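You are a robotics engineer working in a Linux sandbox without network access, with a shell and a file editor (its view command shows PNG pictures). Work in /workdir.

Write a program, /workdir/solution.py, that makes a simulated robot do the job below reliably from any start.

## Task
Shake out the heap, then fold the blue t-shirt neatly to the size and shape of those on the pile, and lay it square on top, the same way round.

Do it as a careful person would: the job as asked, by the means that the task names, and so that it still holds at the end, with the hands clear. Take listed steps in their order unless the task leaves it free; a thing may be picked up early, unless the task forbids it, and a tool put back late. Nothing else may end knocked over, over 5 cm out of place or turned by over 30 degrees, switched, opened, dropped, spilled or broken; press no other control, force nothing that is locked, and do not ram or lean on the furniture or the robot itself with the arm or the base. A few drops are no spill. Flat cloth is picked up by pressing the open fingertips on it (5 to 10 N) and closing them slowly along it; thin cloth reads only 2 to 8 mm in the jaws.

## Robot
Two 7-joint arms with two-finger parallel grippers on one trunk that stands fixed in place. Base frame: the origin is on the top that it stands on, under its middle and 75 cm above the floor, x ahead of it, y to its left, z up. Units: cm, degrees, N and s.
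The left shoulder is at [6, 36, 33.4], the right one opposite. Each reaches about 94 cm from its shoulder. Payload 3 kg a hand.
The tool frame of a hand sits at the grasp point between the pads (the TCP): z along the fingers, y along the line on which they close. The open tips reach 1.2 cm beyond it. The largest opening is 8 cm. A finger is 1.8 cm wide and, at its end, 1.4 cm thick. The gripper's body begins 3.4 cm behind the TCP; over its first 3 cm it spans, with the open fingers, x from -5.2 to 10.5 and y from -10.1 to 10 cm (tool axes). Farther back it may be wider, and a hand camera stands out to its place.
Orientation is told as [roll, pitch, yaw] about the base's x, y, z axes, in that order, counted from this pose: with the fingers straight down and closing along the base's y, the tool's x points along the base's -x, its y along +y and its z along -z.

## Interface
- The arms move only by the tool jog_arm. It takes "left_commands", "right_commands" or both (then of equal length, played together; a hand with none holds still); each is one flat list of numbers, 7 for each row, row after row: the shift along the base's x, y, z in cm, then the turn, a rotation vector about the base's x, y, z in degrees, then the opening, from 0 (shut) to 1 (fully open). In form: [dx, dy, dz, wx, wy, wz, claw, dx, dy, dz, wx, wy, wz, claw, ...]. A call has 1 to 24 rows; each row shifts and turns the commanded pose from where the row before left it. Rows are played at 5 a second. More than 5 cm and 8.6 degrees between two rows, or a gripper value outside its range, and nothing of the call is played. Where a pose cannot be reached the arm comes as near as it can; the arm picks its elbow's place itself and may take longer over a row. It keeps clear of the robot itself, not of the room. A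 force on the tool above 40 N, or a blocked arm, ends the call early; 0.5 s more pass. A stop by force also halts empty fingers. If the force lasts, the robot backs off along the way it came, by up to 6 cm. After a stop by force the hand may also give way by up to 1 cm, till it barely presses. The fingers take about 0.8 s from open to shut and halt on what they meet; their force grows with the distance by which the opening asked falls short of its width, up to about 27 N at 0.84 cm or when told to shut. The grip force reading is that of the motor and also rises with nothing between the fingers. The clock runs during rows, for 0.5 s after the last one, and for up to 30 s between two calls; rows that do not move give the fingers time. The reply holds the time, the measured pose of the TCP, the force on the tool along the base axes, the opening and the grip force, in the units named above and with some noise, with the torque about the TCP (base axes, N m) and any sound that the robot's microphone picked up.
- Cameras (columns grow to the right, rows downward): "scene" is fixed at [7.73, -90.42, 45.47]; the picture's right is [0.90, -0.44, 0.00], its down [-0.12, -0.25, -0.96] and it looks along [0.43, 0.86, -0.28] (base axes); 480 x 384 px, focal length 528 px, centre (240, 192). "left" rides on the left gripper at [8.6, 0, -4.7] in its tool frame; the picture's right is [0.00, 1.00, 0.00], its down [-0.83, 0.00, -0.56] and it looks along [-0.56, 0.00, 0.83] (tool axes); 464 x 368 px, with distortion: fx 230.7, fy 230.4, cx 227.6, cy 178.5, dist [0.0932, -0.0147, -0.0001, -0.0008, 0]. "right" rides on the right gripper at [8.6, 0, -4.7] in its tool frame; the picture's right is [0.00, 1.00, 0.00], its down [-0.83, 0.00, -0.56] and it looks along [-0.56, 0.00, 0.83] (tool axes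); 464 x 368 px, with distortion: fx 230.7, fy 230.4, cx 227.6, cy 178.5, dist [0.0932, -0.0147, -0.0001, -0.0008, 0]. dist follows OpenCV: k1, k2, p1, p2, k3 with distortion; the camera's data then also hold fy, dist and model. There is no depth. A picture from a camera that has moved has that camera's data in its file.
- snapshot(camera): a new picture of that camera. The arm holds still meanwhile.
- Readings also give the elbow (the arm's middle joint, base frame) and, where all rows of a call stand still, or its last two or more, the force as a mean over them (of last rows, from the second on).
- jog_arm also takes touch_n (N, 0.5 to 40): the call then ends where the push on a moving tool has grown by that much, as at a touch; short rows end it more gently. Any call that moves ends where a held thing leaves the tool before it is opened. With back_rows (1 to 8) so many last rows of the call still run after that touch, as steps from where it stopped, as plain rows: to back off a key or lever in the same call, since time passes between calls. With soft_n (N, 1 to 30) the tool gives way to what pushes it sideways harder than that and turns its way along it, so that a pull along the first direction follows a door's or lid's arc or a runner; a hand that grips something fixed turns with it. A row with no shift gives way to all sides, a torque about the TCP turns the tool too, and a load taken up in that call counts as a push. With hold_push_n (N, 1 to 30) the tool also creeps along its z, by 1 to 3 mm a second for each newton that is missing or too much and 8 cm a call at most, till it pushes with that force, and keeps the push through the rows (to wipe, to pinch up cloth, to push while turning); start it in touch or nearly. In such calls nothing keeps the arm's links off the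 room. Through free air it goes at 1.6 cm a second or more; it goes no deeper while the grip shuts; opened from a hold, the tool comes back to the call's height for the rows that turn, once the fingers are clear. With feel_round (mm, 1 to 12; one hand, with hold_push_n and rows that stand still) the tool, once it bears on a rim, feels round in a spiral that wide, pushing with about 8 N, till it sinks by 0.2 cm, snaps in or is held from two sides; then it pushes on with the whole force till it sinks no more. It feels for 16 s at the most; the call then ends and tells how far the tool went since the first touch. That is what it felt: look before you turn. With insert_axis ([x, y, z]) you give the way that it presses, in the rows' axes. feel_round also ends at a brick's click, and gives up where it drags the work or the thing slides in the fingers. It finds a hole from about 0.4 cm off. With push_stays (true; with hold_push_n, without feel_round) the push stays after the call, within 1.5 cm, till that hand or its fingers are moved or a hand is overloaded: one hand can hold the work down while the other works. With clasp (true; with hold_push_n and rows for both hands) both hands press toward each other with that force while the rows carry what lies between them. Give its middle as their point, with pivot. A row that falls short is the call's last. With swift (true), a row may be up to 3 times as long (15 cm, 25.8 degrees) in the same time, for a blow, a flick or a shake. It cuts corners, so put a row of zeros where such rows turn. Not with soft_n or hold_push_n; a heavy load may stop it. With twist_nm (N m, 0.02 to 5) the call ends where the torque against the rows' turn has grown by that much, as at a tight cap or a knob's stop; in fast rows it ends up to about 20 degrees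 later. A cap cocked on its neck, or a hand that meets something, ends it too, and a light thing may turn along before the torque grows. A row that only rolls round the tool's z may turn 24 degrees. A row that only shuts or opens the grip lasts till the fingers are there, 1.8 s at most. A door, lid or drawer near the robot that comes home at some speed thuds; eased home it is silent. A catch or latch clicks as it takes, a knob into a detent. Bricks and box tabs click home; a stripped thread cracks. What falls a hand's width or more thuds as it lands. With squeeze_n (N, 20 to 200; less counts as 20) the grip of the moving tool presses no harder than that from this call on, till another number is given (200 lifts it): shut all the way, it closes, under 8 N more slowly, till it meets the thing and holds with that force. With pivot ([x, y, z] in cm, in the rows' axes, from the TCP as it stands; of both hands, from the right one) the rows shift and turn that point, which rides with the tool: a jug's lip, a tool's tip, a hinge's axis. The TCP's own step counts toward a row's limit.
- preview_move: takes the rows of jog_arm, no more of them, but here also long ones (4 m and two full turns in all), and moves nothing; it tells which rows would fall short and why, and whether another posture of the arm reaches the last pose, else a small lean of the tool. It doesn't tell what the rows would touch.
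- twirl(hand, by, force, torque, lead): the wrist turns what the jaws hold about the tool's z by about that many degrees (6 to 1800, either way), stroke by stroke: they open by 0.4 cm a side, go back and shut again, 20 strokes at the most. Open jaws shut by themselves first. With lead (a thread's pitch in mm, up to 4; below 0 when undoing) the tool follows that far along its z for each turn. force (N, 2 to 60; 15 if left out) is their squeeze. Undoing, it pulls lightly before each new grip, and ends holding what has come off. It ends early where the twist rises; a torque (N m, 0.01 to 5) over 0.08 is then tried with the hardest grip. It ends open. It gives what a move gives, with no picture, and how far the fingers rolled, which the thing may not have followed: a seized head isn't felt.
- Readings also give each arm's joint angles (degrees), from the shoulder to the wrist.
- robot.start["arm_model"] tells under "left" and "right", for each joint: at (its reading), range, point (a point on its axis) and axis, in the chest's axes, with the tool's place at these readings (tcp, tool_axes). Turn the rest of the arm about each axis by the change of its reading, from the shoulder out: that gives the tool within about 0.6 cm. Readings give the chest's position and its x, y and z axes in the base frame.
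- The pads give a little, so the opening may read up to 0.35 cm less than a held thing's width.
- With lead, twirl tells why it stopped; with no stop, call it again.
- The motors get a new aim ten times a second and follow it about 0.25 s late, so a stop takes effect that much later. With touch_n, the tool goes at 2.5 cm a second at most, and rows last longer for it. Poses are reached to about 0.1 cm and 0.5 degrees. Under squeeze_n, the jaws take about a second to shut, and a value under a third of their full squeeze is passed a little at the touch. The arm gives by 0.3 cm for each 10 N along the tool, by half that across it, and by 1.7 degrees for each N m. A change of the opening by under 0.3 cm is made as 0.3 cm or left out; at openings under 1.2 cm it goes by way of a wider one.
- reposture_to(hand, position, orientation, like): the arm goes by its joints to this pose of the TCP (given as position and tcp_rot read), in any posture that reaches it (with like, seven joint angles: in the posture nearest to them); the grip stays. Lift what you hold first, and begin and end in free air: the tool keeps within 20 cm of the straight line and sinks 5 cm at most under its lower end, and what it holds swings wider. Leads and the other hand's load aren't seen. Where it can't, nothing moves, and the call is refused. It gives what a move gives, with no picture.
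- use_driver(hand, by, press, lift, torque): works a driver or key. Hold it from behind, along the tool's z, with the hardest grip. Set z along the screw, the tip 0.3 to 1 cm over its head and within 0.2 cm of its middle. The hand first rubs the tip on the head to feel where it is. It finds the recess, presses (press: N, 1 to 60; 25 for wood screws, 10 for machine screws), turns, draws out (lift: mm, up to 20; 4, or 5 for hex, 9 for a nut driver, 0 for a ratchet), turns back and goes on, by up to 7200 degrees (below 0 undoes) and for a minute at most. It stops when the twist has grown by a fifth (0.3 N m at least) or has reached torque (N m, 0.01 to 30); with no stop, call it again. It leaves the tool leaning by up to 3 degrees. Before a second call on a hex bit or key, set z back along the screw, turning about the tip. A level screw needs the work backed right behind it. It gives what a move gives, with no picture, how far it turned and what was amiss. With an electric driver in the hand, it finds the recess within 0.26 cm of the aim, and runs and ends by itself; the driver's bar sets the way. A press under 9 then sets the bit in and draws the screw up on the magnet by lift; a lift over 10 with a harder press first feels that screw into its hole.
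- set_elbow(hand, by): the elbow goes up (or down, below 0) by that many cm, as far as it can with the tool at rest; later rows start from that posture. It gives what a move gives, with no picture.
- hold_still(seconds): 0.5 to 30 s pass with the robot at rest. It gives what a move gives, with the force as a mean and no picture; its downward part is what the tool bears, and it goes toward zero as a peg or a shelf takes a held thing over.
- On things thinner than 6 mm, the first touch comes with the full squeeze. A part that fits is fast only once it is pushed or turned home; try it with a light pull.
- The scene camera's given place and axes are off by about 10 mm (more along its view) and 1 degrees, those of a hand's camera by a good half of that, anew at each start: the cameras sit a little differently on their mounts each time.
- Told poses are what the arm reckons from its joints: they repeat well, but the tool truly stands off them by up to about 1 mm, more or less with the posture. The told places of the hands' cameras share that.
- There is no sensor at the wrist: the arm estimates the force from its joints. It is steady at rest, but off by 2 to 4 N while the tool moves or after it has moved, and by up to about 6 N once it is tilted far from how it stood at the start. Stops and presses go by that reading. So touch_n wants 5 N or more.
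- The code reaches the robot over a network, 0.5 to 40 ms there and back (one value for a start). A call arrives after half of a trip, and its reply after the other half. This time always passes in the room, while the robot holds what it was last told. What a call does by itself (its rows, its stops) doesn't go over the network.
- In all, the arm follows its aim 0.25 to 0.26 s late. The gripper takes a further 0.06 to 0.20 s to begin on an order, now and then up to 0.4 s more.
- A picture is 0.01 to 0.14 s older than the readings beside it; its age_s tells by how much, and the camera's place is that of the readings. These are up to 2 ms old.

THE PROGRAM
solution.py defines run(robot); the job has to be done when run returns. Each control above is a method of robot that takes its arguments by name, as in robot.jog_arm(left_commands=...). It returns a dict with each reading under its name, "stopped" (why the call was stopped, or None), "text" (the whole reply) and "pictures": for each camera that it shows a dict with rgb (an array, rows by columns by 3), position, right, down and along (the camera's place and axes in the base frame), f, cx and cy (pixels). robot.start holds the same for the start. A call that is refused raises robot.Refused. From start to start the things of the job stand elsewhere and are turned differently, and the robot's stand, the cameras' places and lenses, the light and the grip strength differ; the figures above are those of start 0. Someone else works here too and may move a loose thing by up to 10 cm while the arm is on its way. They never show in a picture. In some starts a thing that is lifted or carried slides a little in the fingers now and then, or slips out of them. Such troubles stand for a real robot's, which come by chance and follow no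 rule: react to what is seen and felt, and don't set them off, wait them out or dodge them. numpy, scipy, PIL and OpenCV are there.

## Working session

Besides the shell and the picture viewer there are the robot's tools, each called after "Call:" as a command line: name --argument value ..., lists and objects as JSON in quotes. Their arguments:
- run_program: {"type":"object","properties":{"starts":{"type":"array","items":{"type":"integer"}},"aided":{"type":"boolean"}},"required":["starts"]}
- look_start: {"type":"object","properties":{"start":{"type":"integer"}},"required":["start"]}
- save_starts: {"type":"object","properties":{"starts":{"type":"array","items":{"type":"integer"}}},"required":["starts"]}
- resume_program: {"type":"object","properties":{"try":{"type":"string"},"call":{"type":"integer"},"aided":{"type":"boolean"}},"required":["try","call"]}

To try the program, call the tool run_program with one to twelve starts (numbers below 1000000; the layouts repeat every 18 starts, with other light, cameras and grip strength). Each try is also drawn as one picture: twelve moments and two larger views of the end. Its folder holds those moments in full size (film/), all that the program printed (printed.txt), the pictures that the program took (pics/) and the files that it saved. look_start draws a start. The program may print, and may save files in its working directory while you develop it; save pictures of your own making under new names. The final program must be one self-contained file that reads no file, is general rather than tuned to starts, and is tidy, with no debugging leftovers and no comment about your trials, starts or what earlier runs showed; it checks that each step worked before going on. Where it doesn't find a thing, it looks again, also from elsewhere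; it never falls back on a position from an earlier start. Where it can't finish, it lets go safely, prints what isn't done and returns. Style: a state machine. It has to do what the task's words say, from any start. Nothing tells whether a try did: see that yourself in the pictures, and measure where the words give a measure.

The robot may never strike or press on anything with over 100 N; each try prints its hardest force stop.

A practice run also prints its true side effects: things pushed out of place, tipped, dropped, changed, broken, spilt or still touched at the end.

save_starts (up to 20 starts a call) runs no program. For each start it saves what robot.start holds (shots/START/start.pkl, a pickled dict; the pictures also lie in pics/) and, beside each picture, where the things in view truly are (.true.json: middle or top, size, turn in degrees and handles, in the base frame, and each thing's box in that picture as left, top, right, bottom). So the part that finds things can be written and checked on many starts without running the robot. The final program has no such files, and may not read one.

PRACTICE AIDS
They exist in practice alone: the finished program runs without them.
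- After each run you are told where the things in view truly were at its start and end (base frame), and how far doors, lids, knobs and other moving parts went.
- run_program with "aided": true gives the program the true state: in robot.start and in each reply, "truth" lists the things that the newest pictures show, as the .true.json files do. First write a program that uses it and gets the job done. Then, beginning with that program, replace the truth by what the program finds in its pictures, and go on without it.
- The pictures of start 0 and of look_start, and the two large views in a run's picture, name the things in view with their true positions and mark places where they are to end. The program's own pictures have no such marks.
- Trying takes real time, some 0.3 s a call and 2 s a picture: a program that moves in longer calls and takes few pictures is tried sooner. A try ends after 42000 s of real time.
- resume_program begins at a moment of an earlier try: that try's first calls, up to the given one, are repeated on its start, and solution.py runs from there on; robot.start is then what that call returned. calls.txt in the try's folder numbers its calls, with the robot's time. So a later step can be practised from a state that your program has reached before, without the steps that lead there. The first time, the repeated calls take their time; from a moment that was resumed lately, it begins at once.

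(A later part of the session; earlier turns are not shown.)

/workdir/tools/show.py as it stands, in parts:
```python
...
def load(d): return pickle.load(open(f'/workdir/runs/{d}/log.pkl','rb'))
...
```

```bash
cd /workdir && for f in tools/*; do echo "#### $f"; cat $f; done
```

```text
#### tools/mock.py
"""Kinematic stand-in for dry runs: the table is a flat picture."""
import sys,glob,os,pickle,math; sys.path[:0]=['/workdir/src','/workdir/tools']
import numpy as np,cv2
from scipy.spatial.transform import Rotation as Rot
import base
RD=np.diag([-1.,1,-1])
class Mock:
    class Refused(Exception): pass
    def __init__(s,n):
        s.start=pickle.load(open(f'/workdir/shots/{n}/start.pkl','rb'))
        L=pickle.load(open(sorted(glob.glob(f'/workdir/runs/00[45]_start{n}'))[-1]+'/log.pkl','rb'))
        s.start['truth']=L[1]['truth']
        o=[base.ortho(l['pic'],0,.25) for l in L]; G=base.grid(.25)
        s.tex=np.where((G[...,1]>3)[...,None],o[0][0],o[1][0]); s.tex[s.tex.sum(-1)==0]=(110,165,135)
        s.st={k:v for k,v in s.start.items() if k not in('pictures','arm_model')}
    def rep(s,stop=None): return dict(s.st,stopped=stop,pictures={})
    def jog_arm(s,left_commands=None,right_commands=None,swift=False,**kw):
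        stop=None
        if left_commands and right_commands: assert len(left_commands)==len(right_commands)
        assert not(swift and ('hold_push_n' in kw or 'soft_n' in kw))
        for h,c in(('left',left_commands),('right',right_commands)):
            if c is None: continue
            assert all(type(v) is float for v in c)
            R=np.array(c).reshape(-1,7); assert 1<=len(R)<=24
            p=np.array(s.st[h+'_position']); r=Rot.from_euler('xyz',s.st[h+'_tcp_rot'],degrees=True)
            for w in R:
                k=3 if swift else 1
                assert np.linalg.norm(w[:3])<=5*k and np.linalg.norm(w[3:6])<=8.6*k and 0<=w[6]<=1,w
                p=p+w[:3]; r=Rot.from_rotvec(w[3:6],degrees=True)*r
                if 'touch_n' in kw and p[2]<1: p[2]=1; stop='touch'; break
            s.st[h+'_position']=p.tolist(); s.st[h+'_tcp_rot']=r.as_euler('xyz',degrees=True).tolist(); s.st[h+'_opening']=max(.5,w[6]*8)
        s.st['time_s']+=len(R)*.2+.5
        return s.rep(stop)
    def hold_still(s,seconds): s.st['time_s']+=seconds; return s.rep()
    def preview_move(s,**k): return dict(text='all reached',stopped=None)
    def reposture_to(s,hand,position,orientation,like=None):
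        s.st[hand+'_position']=list(position); s.st[hand+'_tcp_rot']=list(orientation); return s.rep()
    def snapshot(s,camera):
        p=dict(s.start['pictures'][camera])
        if camera!='scene':
            R=Rot.from_euler('xyz',s.st[camera+'_tcp_rot'],degrees=True).as_matrix()@RD
            p.update(position=np.array(s.st[camera+'_position'])+R@[8.6,0,-4.7],right=R@[0,1,0],down=R@[-.8268,0,-.5625],along=R@[-.5625,0,.8268])
            h,w=p['rgb'].shape[:2]; uv=np.stack(np.meshgrid(np.arange(w),np.arange(h)),-1).astype(np.float32)
            n=cv2.undistortPoints(uv.reshape(-1,1,2),np.array([[p['f'],0,p['cx']],[0,p['fy'],p['cy']],[0,0,1]]),p['dist']).reshape(h,w,2)
            d=n[...,:1]*p['right']+n[...,1:]*p['down']+p['along']; t=np.where(d[...,2]<-.01,-p['position'][2]/np.minimum(d[...,2],-.01),1e4)
            W=p['position']+d*t[...,None]
            p['rgb']=cv2.remap(s.tex,((W[...,1]-base.Y0)/.25).astype(np.float32),((W[...,0]-base.X0)/.25).astype(np.float32),1,borderValue=(150,150,140))
        return dict(s.rep(),pictures={camera:p})
if __name__=='__main__':
    import runpy
    os.makedirs('/tmp/mock',exist_ok=True); os.chdir('/tmp/mock'); open('notes.txt','w')
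    runpy.run_path('/workdir/solution.py')['run'](Mock(int(sys.argv[1])))
#### tools/mont.py
import sys,cv2,numpy as np
def mont(files,out,cols=4,scale=1.0,labels=None):
    ims=[]
    for i,f in enumerate(files):
        im=cv2.imread(f) if isinstance(f,str) else f.copy()
        im=cv2.resize(im,None,fx=scale,fy=scale,interpolation=cv2.INTER_AREA if scale<1 else cv2.INTER_CUBIC)
        t=labels[i] if labels else (f[-32:] if isinstance(f,str) else str(i))
        cv2.putText(im,t,(3,13),0,0.42,(0,0,0),3);cv2.putText(im,t,(3,13),0,0.42,(0,255,255),1)
        ims.append(im)
    h=max(i.shape[0] for i in ims);w=max(i.shape[1] for i in ims)
    cols=min(cols,len(ims))
    rows=(len(ims)+cols-1)//cols
    M=np.zeros((rows*h,cols*w,3),np.uint8)
    for k,i in enumerate(ims):
        M[k//cols*h:k//cols*h+i.shape[0],k%cols*w:k%cols*w+i.shape[1]]=i
    cv2.imwrite(out,M)
if __name__=='__main__':
    mont(sys.argv[4:],sys.argv[1],int(sys.argv[2]),float(sys.argv[3]))
#### tools/n.sh
#!/bin/bash
sed -E 's/ q=\[[^]]*\]//g; s/; the commanded.*//; s/err=0\.[0-3]\/[01] //g; s/, /,/g' /workdir/runs/$1/notes.txt | cut -c1-${2:-200}
#### tools/o.py
import sys; sys.path[:0]=['/workdir/src','/workdir/tools']
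from orth import *
# o.py box z res cols run:idx ...
box=eval(sys.argv[1]); z=float(sys.argv[2]); res=float(sys.argv[3])
ims=[];lab=[]
for s in sys.argv[5:]:
    r,i=s.split(':'); d=glob.glob(f'/workdir/runs/{r}*')[0].split('/')[-1]; L=load(d)
    for j,l in enumerate(L):
        if 'pic' in l and (str(j) in i.split(',') or l['tag']+'/'+l['cam'][0] in i.split(',') or '*/'+l['cam'][0]==i):
            ims.append(draw(l,z,box,res)); lab.append(f"{r} {j} {l['tag']}")
mont(ims,'/workdir/view/a.png',int(sys.argv[4]),1,lab)
#### tools/orth.py
import sys,glob; sys.path[:0]=['/workdir/src','/workdir/tools']
from base import *
from mont import mont
from show import load
def draw(l,z=0.3,box=(15,95,-50,40),res=0.12,gridstep=10):
    im,ok,_=ortho(l['pic'],z,res); im=im[...,::-1].copy()
    px=lambda x,y:(int(round((y-Y0)/res)),int(round((x-X0)/res)))
    for x in range(0,120,gridstep):
        for y in range(-80,100,gridstep): cv2.drawMarker(im,px(x,y),(0,0,0),0,5)
        cv2.putText(im,str(x),px(x,box[2]),0,.4,(0,0,255))
    for y in range(-80,100,gridstep): cv2.putText(im,str(y),px(box[1]-1,y),0,.4,(0,0,255))
    t=tr(l)
    if t:
        for c in t['own_corners']+[t['neck']]: cv2.circle(im,px(*c[:2]),3,(0,255,255),-1)
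    a,b=px(box[0],box[2]),px(box[1],box[3])
    return im[a[1]:b[1],a[0]:b[0]]
if __name__=='__main__':
    mont([draw(load('010_start10')[13],box=(25,90,-45,35)),draw(load('011_start10')[17],box=(25,90,-45,35)),draw(load('009_start10')[1],box=(25,90,-45,35)),draw(load('008_start10')[1],3.9,box=(40,100,10,80))],'view/a.png',2)
#### tools/show.py
import sys,glob; sys.path[:0]=['/workdir/src','/workdir/tools']
from base import *
from mont import mont
def load(d): return pickle.load(open(f'/workdir/runs/{d}/log.pkl','rb'))
if __name__=='__main__':
    # show.py run starts tags cols scale [cams]
    run,starts,tags,cols,sc=sys.argv[1:6]; cams=sys.argv[6].split(',') if len(sys.argv)>6 else ['left','right','scene']
    ims=[];lab=[]
    ds=sorted([d.split('/')[-1] for d in glob.glob(f'/workdir/runs/{run}_*')],key=lambda d:(len(d),d)) if starts=='all' else [glob.glob(f'/workdir/runs/{run}_*start{s}')[0].split('/')[-1] for s in starts.split(',')]
    for d in ds:
        for i,l in enumerate(load(d)):
            if 'pic' in l and l['cam'] in cams and (tags=='all' or l['tag'] in tags.split(',') or str(i) in tags.split(',')):
                ims.append(np.ascontiguousarray(l['pic']['rgb'][...,::-1])); lab.append(f"{d.split('start')[-1]} #{i} {l['cam'][0]} {l['tag']}")
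    mont(ims,'/workdir/view/a.png',int(cols),float(sc),lab)
#### tools/t1.py
import sys,glob; sys.path[:0]=['src','tools']
from base import *
from mont import mont
ims=[];lab=[]
for i in range(18):
    d=sorted(glob.glob(f'runs/00[45]_start{i}'))[-1]
    L=pickle.load(open(d+'/log.pkl','rb'))
    o=[ortho(l['pic'],-0.5,0.4) for l in L]
    X,Y=np.meshgrid(np.arange(X0,X1,.4),np.arange(Y0,Y1,.4),indexing='ij')
    im=np.where((Y>3)[...,None],o[0][0],o[1][0])[...,::-1].copy()
    for x in range(0,120,20): cv2.line(im,(0,int((x-X0)/.4)),(999,int((x-X0)/.4)),(0,0,0))
    for y in range(-80,100,20): cv2.line(im,(int((y-Y0)/.4),0),(int((y-Y0)/.4),999),(0,0,255*(y==0)))
    ims.append(im);lab.append(str(i))
    print(i,[t for l in L for t in l['truth'] if 'fold' in t['name']][:1], L[0]['read']['left_position'])
mont(ims,'view/a.png',4,1,lab)
#### tools/t2.py
import sys,glob; sys.path[:0]=['src','tools']
from base import *
from mont import mont
ims=[];lab=[]
for i in range(18):
    d=sorted(glob.glob(f'runs/00[45]_start{i}'))[-1]
    L=pickle.load(open(d+'/log.pkl','rb'))
    s=''
    for l in L:
        im,ok,_=ortho(l['pic'],-.5,.5); G=grid(.5)
        b=blueness(im); f=im.astype(np.float32)+4; bg=np.log(f[...,2]/f[...,1])
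        t=(np.abs(G-[70,0]).max(-1)<8)
        m=ndimage.binary_erosion((b>0.55)&ok,iterations=3)
        s+=' table %s %.2f %.2f shirt %s %s |'%(np.median(im[t],0),np.median(b[t]),np.median(bg[t]),np.percentile(b[m],[1,50]).round(2),np.percentile(bg[m],[1,50]).round(2))
    print(i,s)
```

```bash
cd /workdir && python3 tools/t1.py > /dev/null; cp view/a.png view/layouts.png; python3 tools/show.py 008 all end 4 1 left; cp view/a.png view/b.png; tools/n.sh 012_start10 220 | head -70
```

```text
free n=3S dt=3.1 t=52.8 real=38 l[42,30,12,0,0,0] F=[-1,1,1] o=8.00/0
SNAP scene diag 1 [[[58.9,2.2,1.5],[38.0,28.3,0.1],[61.6,12.6,0.0],[31.5,-38.9,3.2]],[52.4,-23.5,0.1],0.42]
pinch down n=9S dt=2.5 t=55.3 real=31 l[61,12,2,-135,0,0] F=[0,0,1] o=5.00/0
pinch press n=2 dt=0.9 t=56.2 real=11 l[61,12,2,-135,0,0] F=[0,0,0] o=5.00/0
height [np.float64(1.57)]
pinch shut n=1 dt=5.6 t=61.8 real=71 l[61,12,2,-135,0,0] F=[0,0,1] o=0.34/11
up n=8S dt=2.7 t=64.5 real=39 l[52,28,58,-90,0,0] F=[0,-2,1] o=0.34/11 r[52,-40,58,90,0,0] F=[0,2,-3] o=0.40/37
SS n=17S dt=4.0 t=68.5 real=51 l[32,28,3,-90,-17,5] F=[0,0,0] o=0.32/11 r[32,-40,3,90,-20,3] F=[-1,1,-1] o=0.40/37
release n=3 dt=1.7 t=70.2 real=15 l[32,28,8,-90,-17,5] F=[0,1,0] o=3.53/0 r[32,-40,8,90,-20,3] F=[-1,-1,-1] o=3.49/0
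look n=6S dt=2.2 t=72.4 real=3 l[48,18,58,0,-20,0] F=[0,2,0] o=8.00/0 r[48,-18,58,0,-20,0] F=[0,0,0] o=8.00/0
SNAP left SS 9 [[[77.3,-33.0,0.1],[79.3,15.1,0.1],[31.2,28.2,1.1],[30.2,-40.7,0.6]],[43.6,-6.9,0.5],0.73]
SNAP right SS 10 [[[77.3,-33.0,0.1],[79.3,15.1,0.1],[31.2,28.2,1.1],[30.2,-40.7,0.6]],[43.6,-6.9,0.5],0.73]
pinch down n=8S dt=3.0 t=75.4 real=9 l[77,14,2,-92,0,0] F=[1,0,2] o=3.99/0 r[75,-31,2,88,0,0] F=[1,0,-1] o=3.99/0
pinch press n=2 dt=0.9 t=76.3 real=7 l[77,14,2,-92,0,0] F=[1,0,2] o=3.99/0 r[75,-31,1,88,0,0] err=0.4/0 F=[0,0,2] o=3.99/0
height [np.float64(1.62),np.float64(1.4)]
pinch shut n=1 dt=5.5 t=81.8 real=50 l[77,14,2,-93,0,0] F=[0,0,2] o=0.25/8 r[75,-31,1,88,0,0] F=[0,0,3] o=0.44/10
HH n=24S dt=6.3 t=88.1 real=46 l[69,17,16,-90,0,0] F=[0,0,0] o=0.25/8 r[69,-29,16,90,0,0] F=[1,2,-2] o=0.44/11
HH n=4S dt=1.5 t=89.6 real=16 l[84,16,3,-90,15,-4] F=[0,0,2] o=0.25/8 r[84,-29,2,90,7,1] F=[1,0,-2] o=0.42/11
release n=3 dt=2.3 t=91.9 real=12 l[84,16,8,-90,16,-4] F=[0,1,2] o=3.46/0 r[84,-28,7,90,8,1] F=[0,0,-1] o=3.53/0
look n=6S dt=1.8 t=93.7 real=1 l[48,18,58,0,-19,0] F=[1,1,0] o=7.98/0 r[48,-18,58,0,-20,0] F=[-1,0,0] o=8.00/0
SNAP left HH 18 [[[85.6,-29.8,0.1],[86.7,17.3,0.9],[37.8,19.2,0.7],[33.2,-28.5,0.0]],[21.6,-3.5,0.1],0.92]
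SNAP right HH 19 [[[85.6,-29.8,0.1],[86.7,17.3,0.9],[37.8,19.2,0.7],[33.2,-28.5,0.0]],[21.6,-3.5,0.1],0.92]
frame [86.15 -6.25] [21.6 -3.5] 64.60855206549672 47.1128432595614
pinch down n=12S dt=3.0 t=96.7 real=6 l[85,8,2,-183,17,-6] F=[0,-1,3] o=3.97/0 r[27,10,2,-2,0,0] F=[1,0,-1] o=3.99/0
pinch press n=2 dt=1.0 t=97.7 real=9 l[85,8,2,-183,18,-6] F=[-1,-1,6] o=3.97/0 r[27,10,1,-2,0,0] err=0.4/0 F=[0,0,2] o=3.99/0
height [np.float64(1.99),np.float64(1.45)]
pinch shut n=1 dt=5.5 t=103.2 real=55 l[85,8,2,-183,18,-6] F=[0,0,5] o=0.23/12 r[27,10,1,-2,0,0] F=[0,0,1] o=0.40/37
A n=24S dt=6.3 t=109.5 real=65 l[54,24,23,-90,0,0] F=[0,0,1] o=0.23/12 r[54,-34,23,90,0,0] F=[1,1,-1] o=0.36/37
A n=6S dt=1.7 t=111.2 real=18 l[35,24,2,-90,-5,2] F=[1,1,2] o=0.23/12 r[35,-34,2,90,-12,-1] F=[0,1,1] o=0.36/37
release n=3 dt=1.6 t=112.8 real=13 l[35,24,7,-90,-5,2] F=[0,-1,0] o=3.53/0 r[35,-34,7,90,-12,-1] F=[0,0,-1] o=3.55/0
look n=6S dt=2.0 t=114.8 real=1 l[48,18,58,0,-20,0] F=[0,0,0] o=8.00/0 r[48,-18,58,0,-20,0] F=[1,1,-1] o=7.96/0
SNAP left A 27 [[[71.0,20.2,0.1],[43.8,21.7,0.4],[50.4,-25.4,0.4],[83.7,-25.4,0.0]],[48.2,-39.2,0.1],0.74]
SNAP right A 28 [[[71.0,20.2,0.1],[43.8,21.7,0.4],[50.4,-25.4,0.4],[83.7,-25.4,0.0]],[48.2,-39.2,0.1],0.74]
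pinch down n=8S dt=2.9 t=117.7 real=10 l[61,24,2,-90,0,0] F=[0,0,1] o=3.97/0 r[61,-34,2,90,0,0] F=[1,1,-1] o=3.97/0
pinch press n=2 dt=1.0 t=118.7 real=8 l[61,24,1,-90,0,0] F=[0,-1,2] o=3.97/0 r[61,-34,1,90,0,0] err=0.5/0 F=[1,2,2] o=3.97/0
height [np.float64(1.48),np.float64(1.41)]
pinch shut n=1 dt=5.5 t=124.2 real=53 l[61,24,1,-90,0,0] F=[0,-1,2] o=0.23/14 r[61,-34,1,90,0,0] F=[2,2,2] o=0.38/14
B n=15S dt=3.5 t=127.7 real=40 l[60,24,2,-90,0,0] F=[0,0,2] o=0.23/14 r[60,-34,2,90,0,0] F=[2,0,0] o=0.38/14
release n=3 dt=1.6 t=129.3 real=15 l[60,24,7,-90,0,0] F=[0,0,1] o=3.53/0 r[60,-34,7,90,0,0] F=[1,1,0] o=3.49/0
look n=5S dt=1.7 t=131.0 real=1 l[48,18,58,0,-20,0] F=[2,1,-1] o=7.98/0 r[48,-18,58,0,-20,0] F=[0,0,0] o=7.98/0
SNAP left B 35 [[[50.9,23.6,0.1],[46.3,20.8,0.1],[50.0,-24.5,0.7],[53.0,-29.7,0.0]],[49.0,-40.0,0.1],0.46]
SNAP right B 36 [[[50.9,23.6,0.1],[46.3,20.8,0.1],[50.0,-24.5,0.7],[53.0,-29.7,0.0]],[49.0,-40.0,0.1],0.46]
```

View /workdir/view/layouts.png

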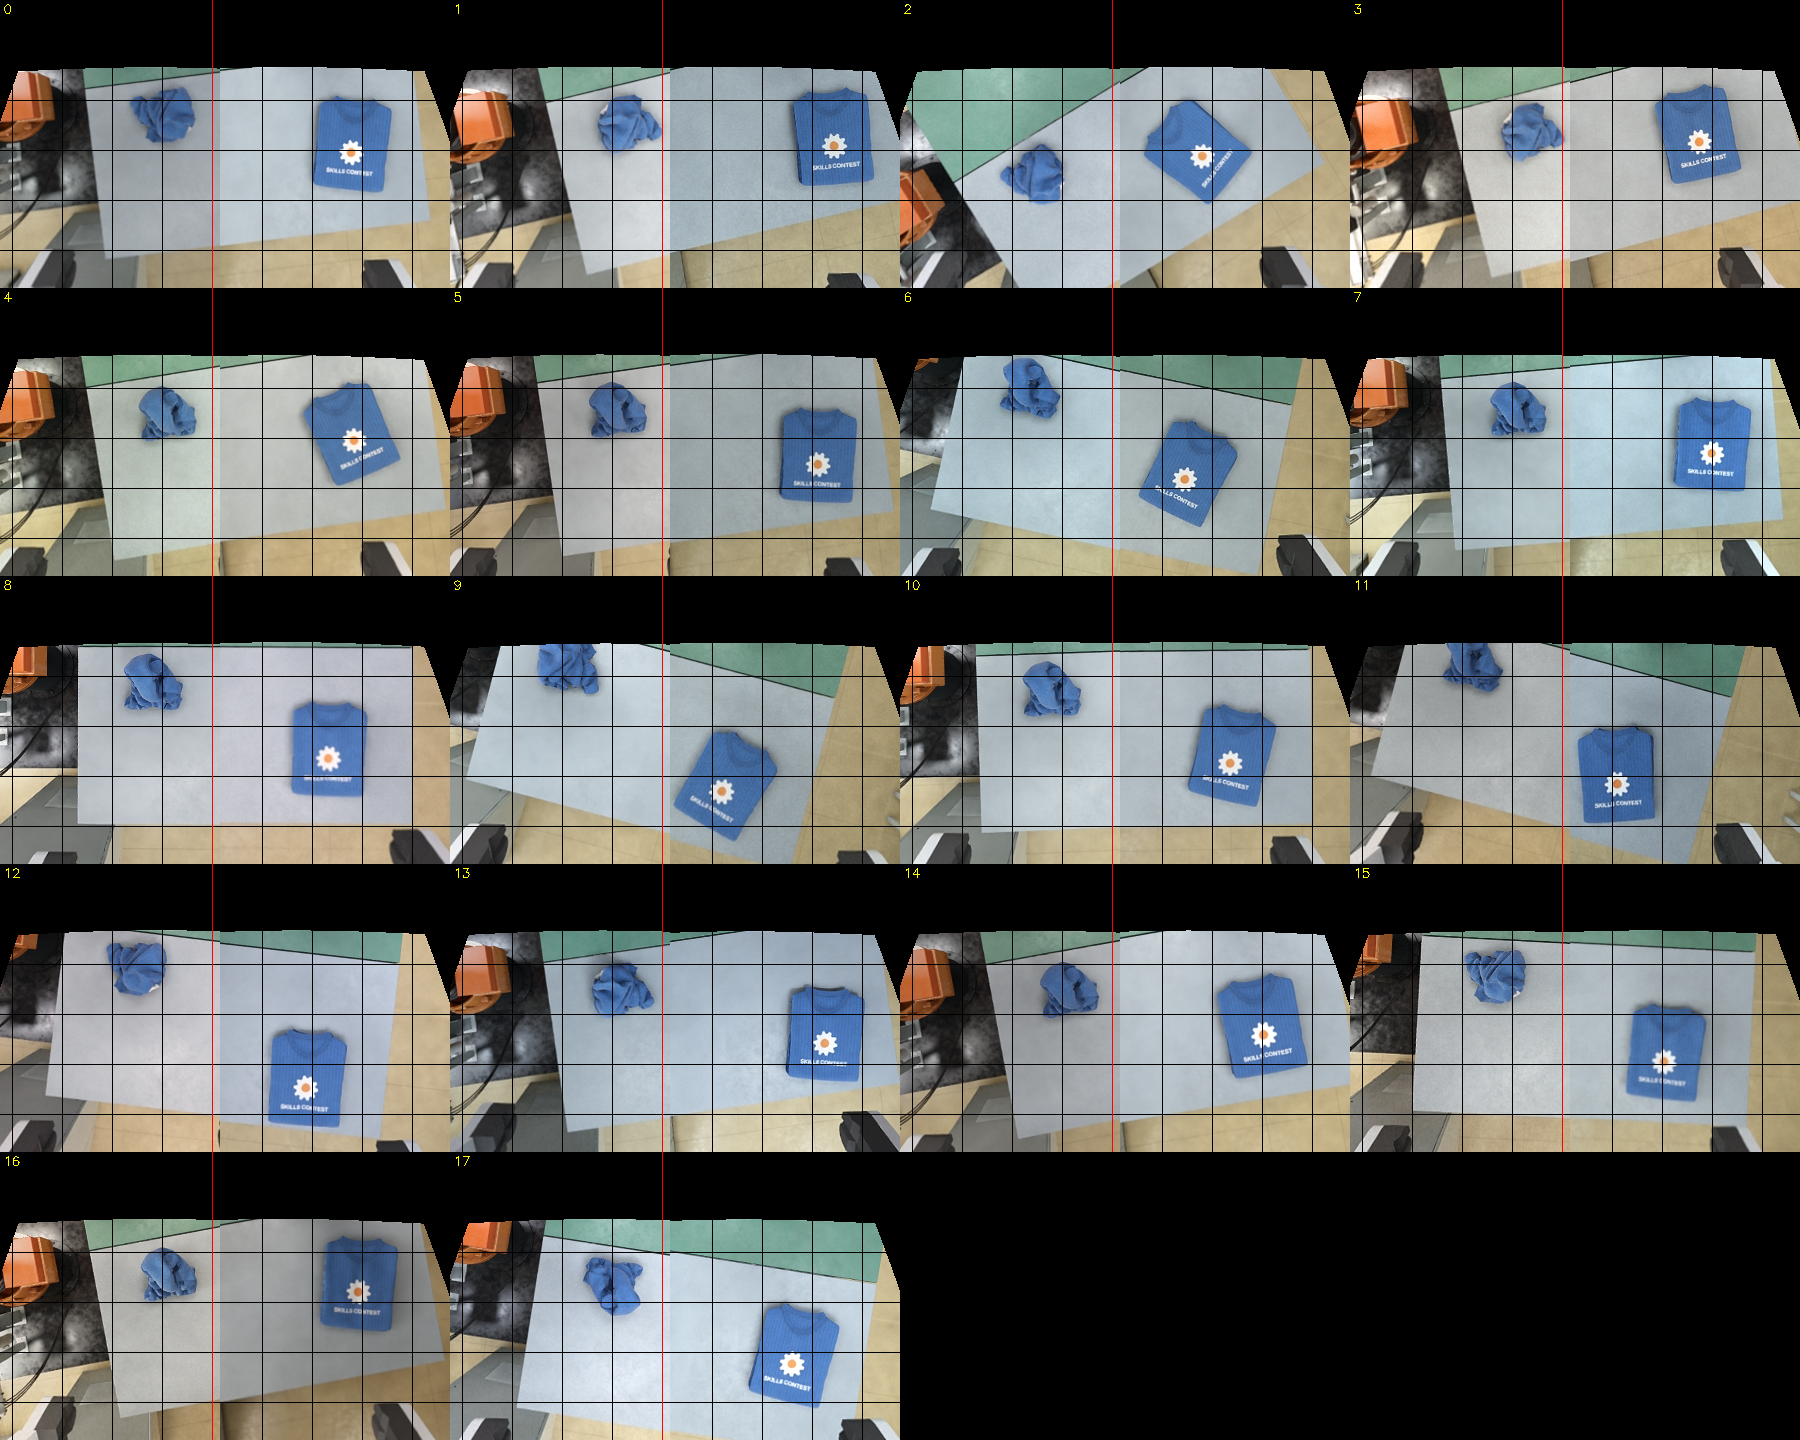

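View /workdir/view/b.png

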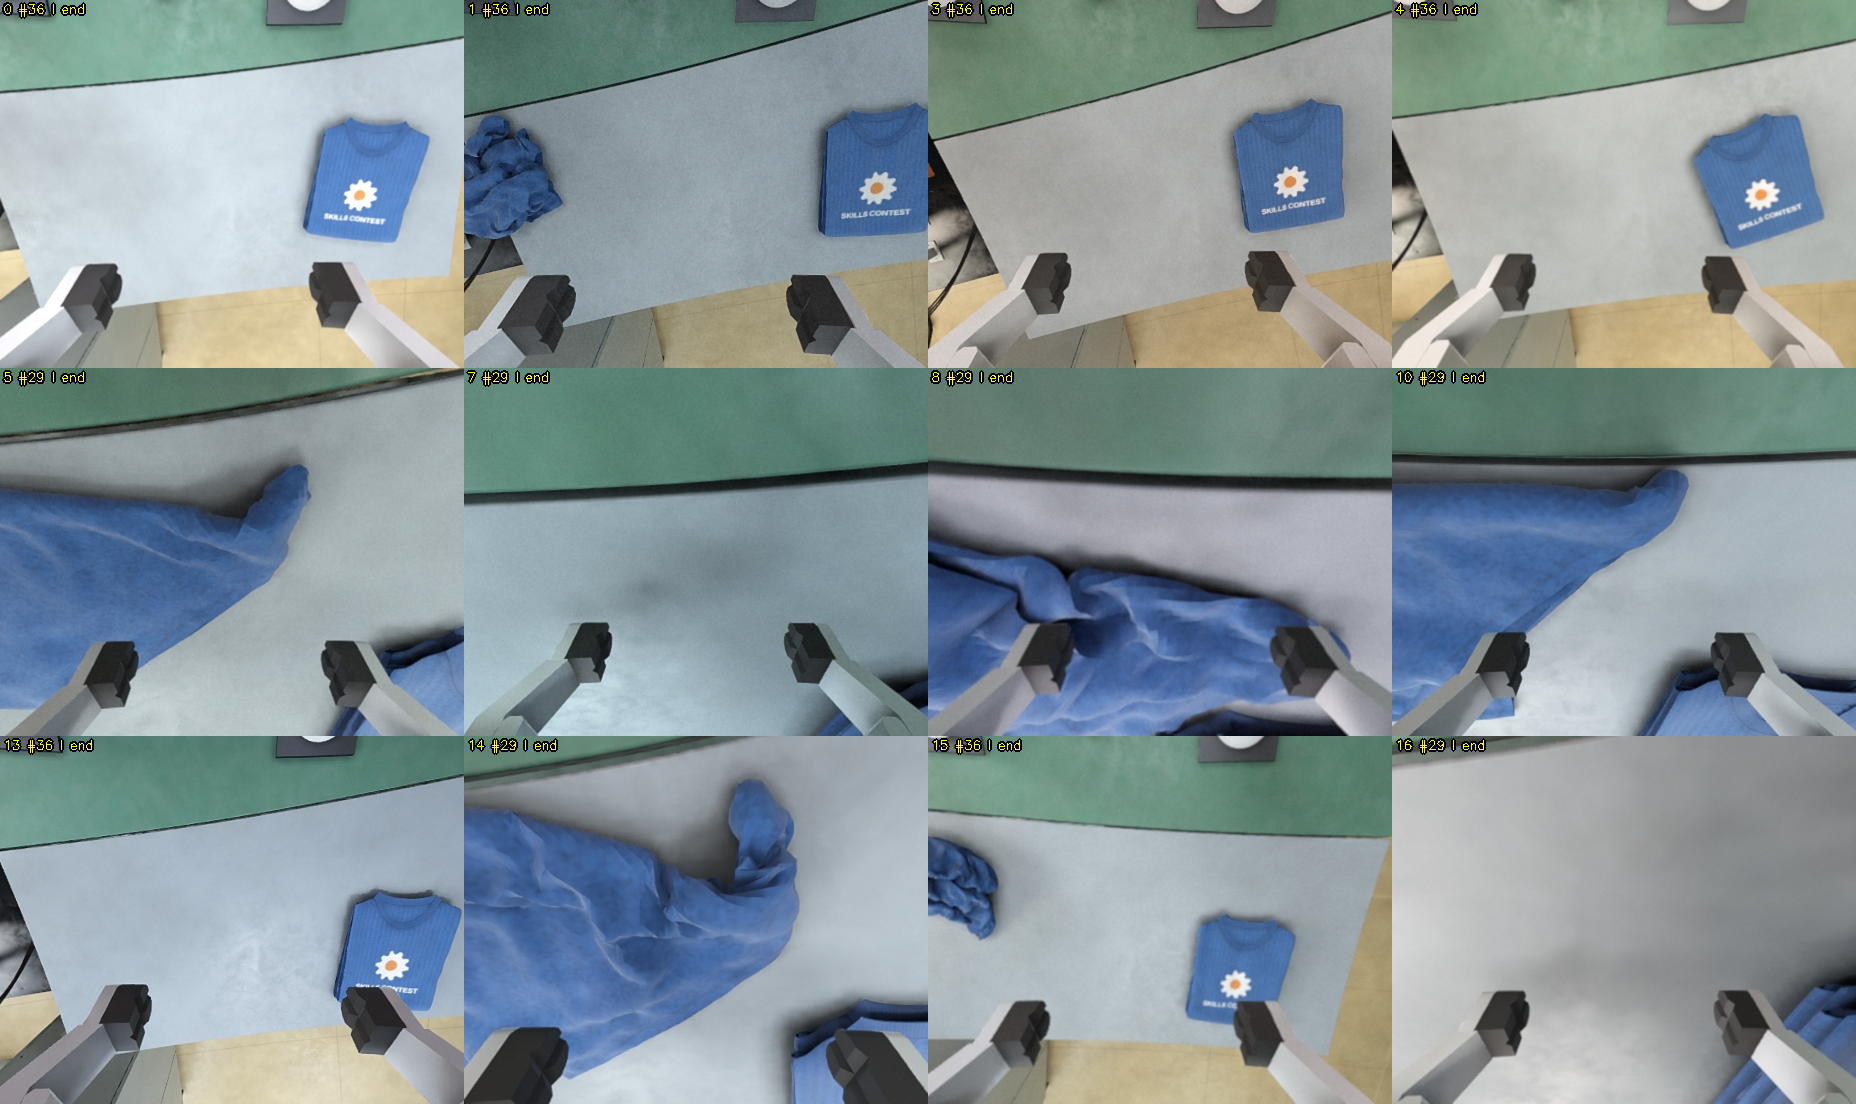

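```bash
cd /workdir && python3 tools/o.py 5,100,-55,45 0.4 0.22 4 009:'*/l' 010:'*/l' 011:'*/l' 012:9,18 014:'*/l' 015:'*/l' 024:pile/l; cp view/a.png view/b.png; python3 -c "
import cv2; print(cv2.imread('view/b.png').shape)"
```

```text
(1728, 1820, 3)
```

View /workdir/view/b.png

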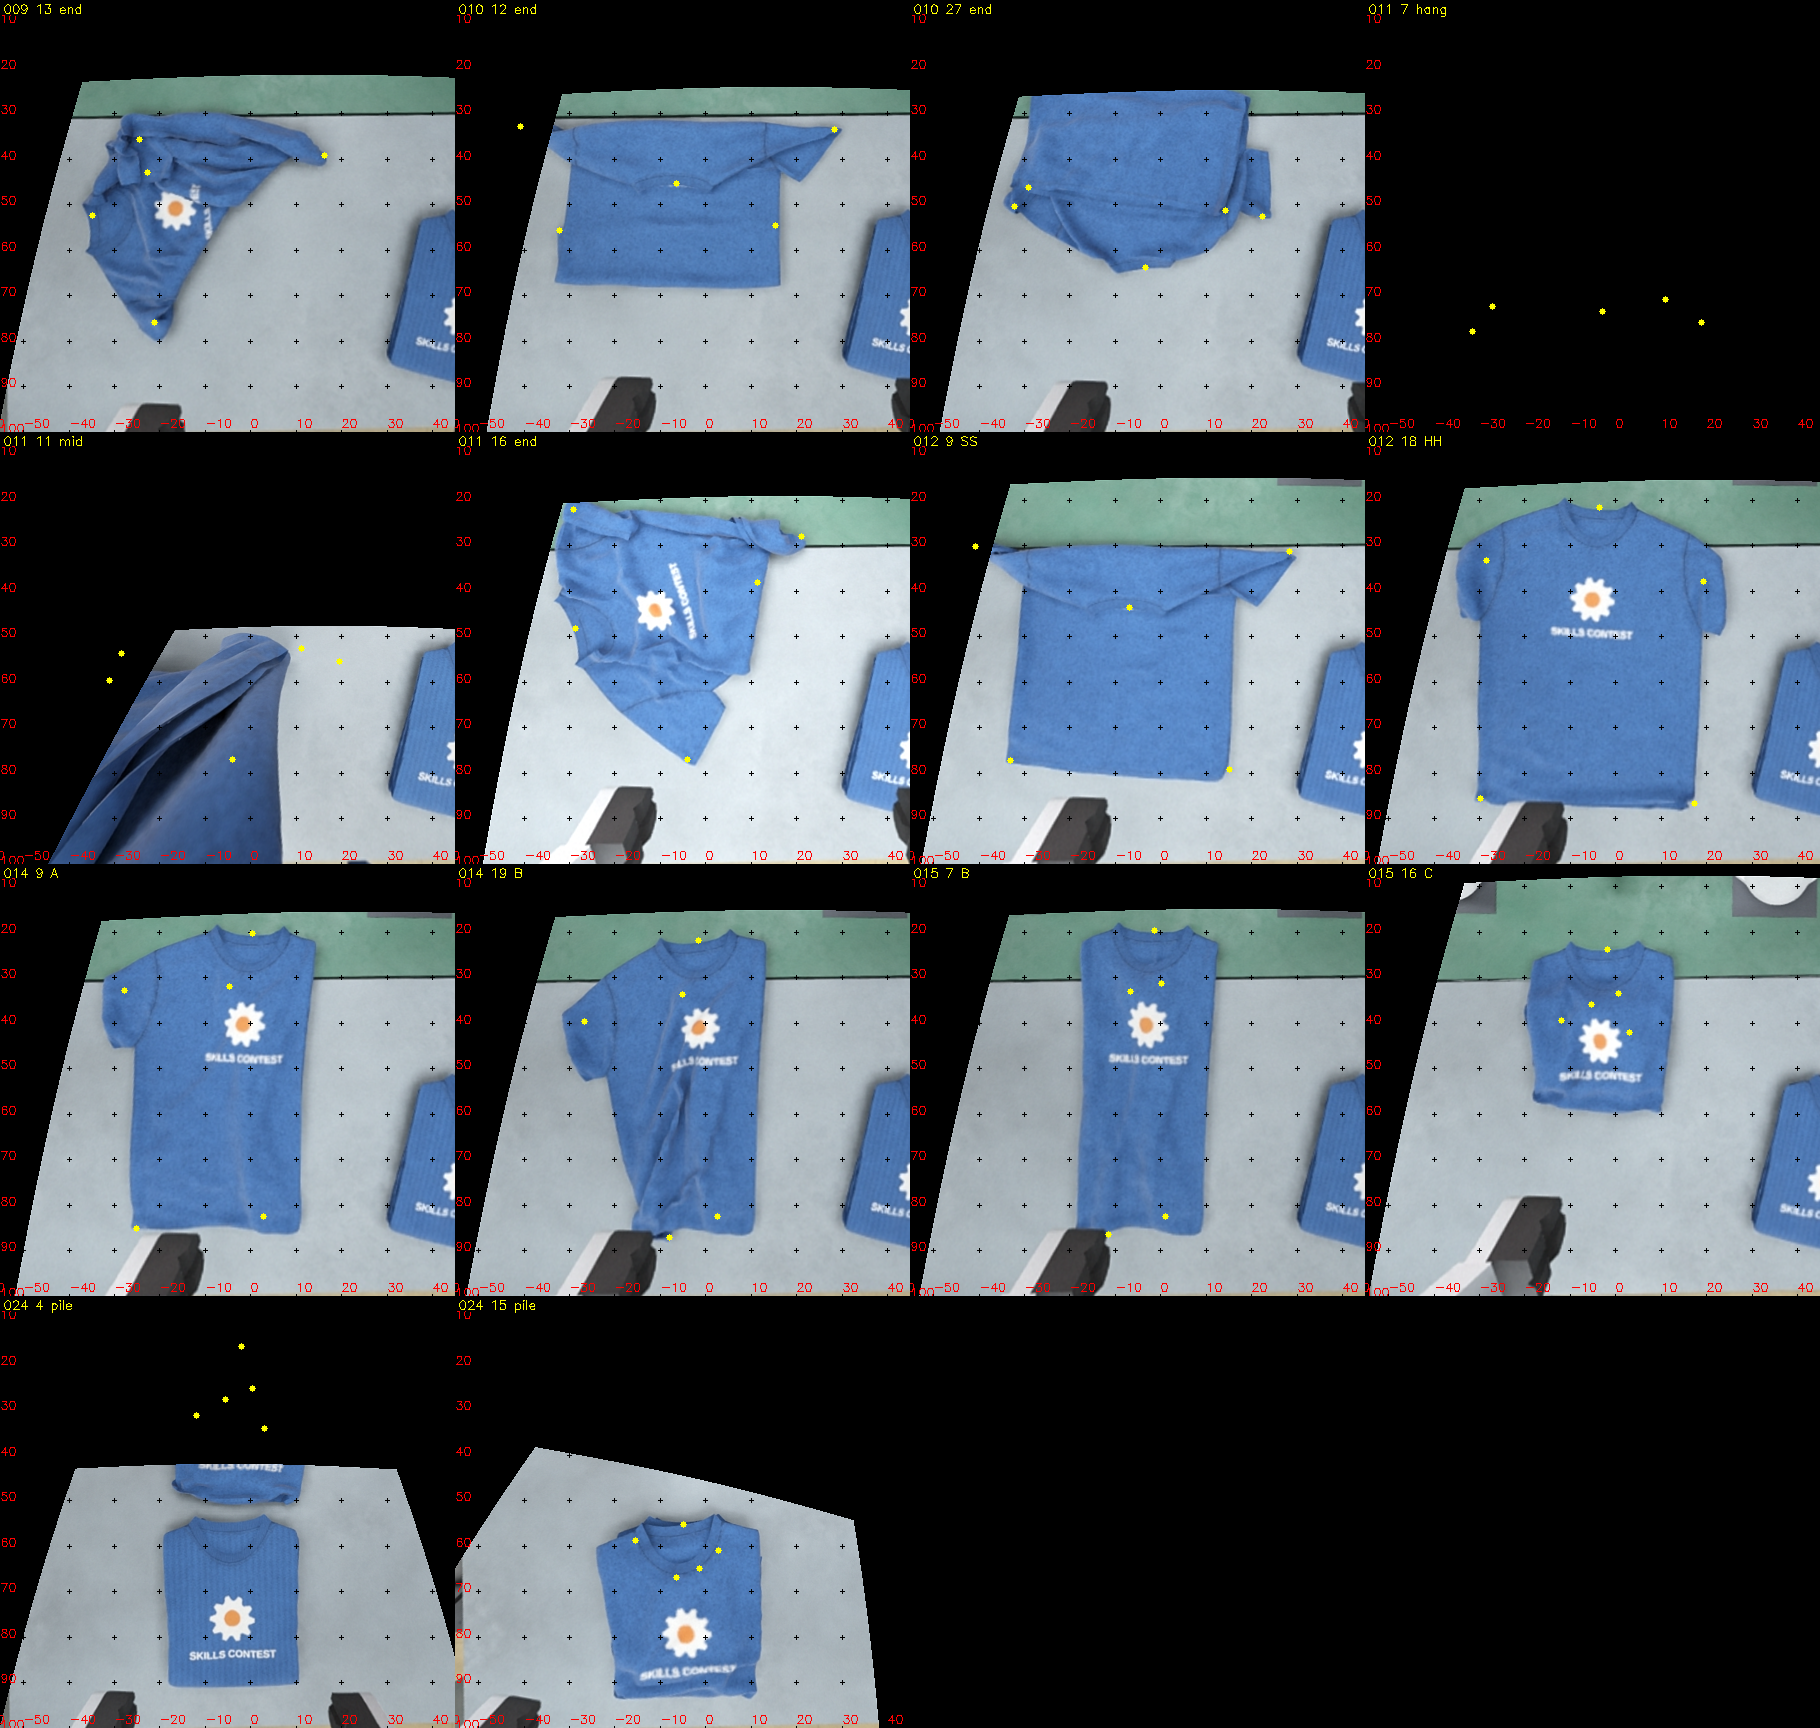

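```bash
cd /workdir && df -h . | tail -1; du -sh runs; ls runs/024_start10 runs/024_start10/pics; cat runs/024_start10/pics/$(ls runs/024_start10/pics | grep left.json | head -1); echo; head -5 runs/024_start10/calls.txt | cut -c1-200; tail -22 runs/024_start10/calls.txt | cut -c1-120; grep -h PILE runs/025_*/notes.txt | cut -c1-200; python3 - <<'E'
import pickle,numpy as np
for i in (0,2,9):
    s=pickle.load(open(f'shots/{i}/start.pkl','rb'))
    print(i,s['chest position'],s['left_position'],s['right_position'],s['left_joint angles'],s['pictures']['scene']['position'])
m=s['arm_model']['left']
print(m)
E
```

```text
/dev/vda        252G  2.0G   80G   3% /
541M	runs
runs/024_start10:
calls.txt
film
film.png
log.pkl
notes.txt
pics
printed.txt
solution.py

runs/024_start10/pics:
126_left.json
126_left.png
131_left.json
131_left.png
136_scene.json
136_scene.png
138_scene.json
138_scene.png
140_scene.json
140_scene.png
143_left.json
143_left.png
145_left.json
145_left.png
146_right.json
146_right.png
{"position": [55.94, -1.05, 49.85], "right": [0.1104, 0.9918, -0.0646], "down": [0.9569, -0.0885, 0.2767], "along": [0.2687, -0.0923, -0.9588], "f": 230.7, "cx": 227.6, "cy": 178.5, "fy": 230.4, "dist": [0.0932, -0.0147, -0.0001, -0.0008, 0], "model": "radial", "age_s": 0.048}
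1 1.6 s jog_arm
2 1.7 s snapshot
3 1.7 s snapshot
4 3.7 s jog_arm
5 5.4 s jog_arm
90 175.7 s jog_arm
91 177.9 s jog_arm
92 177.9 s snapshot
93 180.3 s jog_arm
94 182.4 s jog_arm
95 183.3 s jog_arm
96 185.2 s jog_arm
97 185.2 s snapshot
98 188.4 s jog_arm
99 191.3 s jog_arm
100 193.4 s jog_arm
101 193.5 s snapshot
102 195.4 s jog_arm
103 195.4 s snapshot
104 197.0 s jog_arm
105 197.1 s snapshot
106 198.6 s jog_arm
107 201.2 s jog_arm
108 201.2 s snapshot
109 204.2 s jog_arm
110 204.2 s snapshot
111 204.2 s snapshot
PILE start [([83.0, 37.2, 2.4], 85.0), ([82.5, 37.9, 0.4], 83.0)]
PILE ((-10, 0), (-15, 0), 7, 4.5) [([71.1, 37.0, 2.4], 85.0), ([72.0, 37.8, 0.4], 82.0)]
PILE ((0, 0), (0, -15), 4, 3) [([70.7, 25.3, 2.4], 90.0), ([71.7, 25.7, 0.4], 87.0)]
PILE ((0, 0), (0, 15), 11, 3) [([70.8, 39.8, 2.4], 90.0), ([71.8, 40.1, 0.4], 87.0)]
PILE ((0, 0), (0, -15), 7, 1) [([71.0, 26.4, 2.4], 91.0), ([71.9, 26.7, 0.4], 88.0)]
PILE ((-12, 0), (0, 10), 7, 2) [([70.8, 32.6, 2.4], 82.0), ([71.8, 33.6, 0.4], 79.0)]
PILE ((-12, 0), (0, -10), 7, 2) [([70.8, 25.7, 2.4], 87.0), ([71.8, 26.4, 0.4], 85.0)]
PILE ('push', 90, -4, (20, 5.6), 0, 'want', [66.3, 46.0], 87.0) [([69.5, 45.1, 2.4], 87.0), ([70.7, 45.2, 0.4], 86.0)]
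PILE ('push', -90, -4, (20, 2), 18, 'want', [70.5, 25.0], 105.0) [([71.8, 24.9, 2.4], 107.0), ([73.3, 26.7, 0.4], 107.0)]
PILE start [([68.2, 44.7, 2.9], 88.0), ([67.7, 45.8, 0.9], 86.0)]
PILE ((-10, 0), (-15, 0), 7, 4.5) [([57.1, 45.6, 2.9], 92.0), ([58.7, 46.2, 0.9], 88.0)]
PILE ((0, 0), (0, -15), 4, 3) [([57.3, 34.4, 2.9], 95.0), ([59.0, 34.8, 0.9], 91.0)]
PILE ((0, 0), (0, 15), 11, 3) [([57.4, 48.2, 2.9], 94.0), ([59.2, 48.7, 0.9], 90.0)]
PILE ((0, 0), (0, -15), 7, 1) [([57.6, 34.8, 2.9], 94.0), ([59.3, 35.3, 0.9], 90.0)]
PILE ((-12, 0), (0, 10), 7, 2) [([57.1, 40.3, 2.9], 85.0), ([58.9, 41.2, 0.9], 81.0)]
PILE ((-12, 0), (0, -10), 7, 2) [([56.5, 35.1, 2.9], 95.0), ([58.3, 37.4, 0.9], 89.0)]
PILE ('push', 90, -4, (20, 5.6), 0, 'want', [49.2, 54.5], 95.0) [([49.9, 53.8, 2.9], 95.0), ([52.0, 55.0, 0.9], 90.0)]
PILE ('push', -90, -4, (20, 2), 18, 'want', [53.6, 34.1], 113.0) []
PILE start [([79.7, 50.8, 2.8], 76.0), ([79.5, 52.3, 0.7], 73.0)]
PILE ((-10, 0), (-15, 0), 7, 4.5) [([66.8, 50.9, 2.8], 76.0)]
PILE ((0, 0), (0, -15), 4, 3) [([67.3, 38.9, 2.8], 91.0)]
PILE ((0, 0), (0, 15), 11, 3) [([67.4, 52.9, 2.8], 86.0), ([78.4, 55.3, 0.7], 83.0)]
PILE ((0, 0), (0, -15), 7, 1) [([67.6, 38.9, 2.8], 88.0)]
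PILE ((-12, 0), (0, 10), 7, 2) [([67.9, 42.9, 2.8], 63.0), ([79.7, 44.8, 0.7], 71.0)]
PILE ((-12, 0), (0, -10), 7, 2) [([68.6, 34.7, 2.8], 71.0)]
PILE ('push', 90, -4, (20, 5.6), 0, 'want', [69.8, 55.4], 71.0) [([73.7, 55.1, 2.8], 56.0), ([82.9, 51.1, 0.7], 70.0)]
PILE ('push', -90, -4, (20, 2), 18, 'want', [64.2, 37.4], 74.0) []
0 [-0.0, -0.02, 33.38] [52.02, 1.15, 32.9] [44.49, -51.49, 33.63] [32.1, 5.1, 5.2, 112.6, -0.6, 62.2, 37.5] [  7.73 -90.42  45.47]
2 [-0.02, 0.0, 33.41] [63.55, -2.27, 33.59] [52.13, -44.44, 32.17] [35.4, 25.9, -2.2, 82.0, 1.0, 72.1, 33.0] [122.83 -12.17  40.08]
9 [0.0, -0.01, 33.39] [60.88, -6.57, 32.36] [33.69, -50.94, 30.44] [34.3, 26.9, 4.5, 82.2, -2.1, 70.9, 39.0] [111.82 -21.08  33.54]
{'at': [34.3, 26.94, 4.47, 82.24, -2.13, 70.88, 38.96], 'range': [[-164.0, 164.0], [-99.0, 99.0], [-164.0, 164.0], [6.0, 174.0], [-164.0, 164.0], [-33.0, 179.0], [-209.0, 119.0]], 'point': [[6.0, 36.0, 0.0], [6.0, 36.0, 0.0], [17.83, 27.93, 28.17], [23.52, 23.27, 24.45], [54.02, -1.02, 19.67], [54.02, -1.02, 19.67], [60.86, -6.56, 8.97]], 'axis': [[0.0, 0.0, -1.0], [0.5636, 0.8261, 0.0], [-0.3743, 0.2554, -0.8914], [0.6192, 0.7844, -0.0353], [-0.7345, 0.5945, 0.3272], [0.6291, 0.7773, -0.0002], [-0.0002, 0.0004, 1.0]], 'slides': [False, False, False, False, False, False, False], 'tcp': [60.86, -6.56, -1.03], 'tool_axes': [[-1.0, 0.0005, -0.0002], [0.0005, 1.0, -0.0004], [0.0002, -0.0004, -1.0]]}
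```

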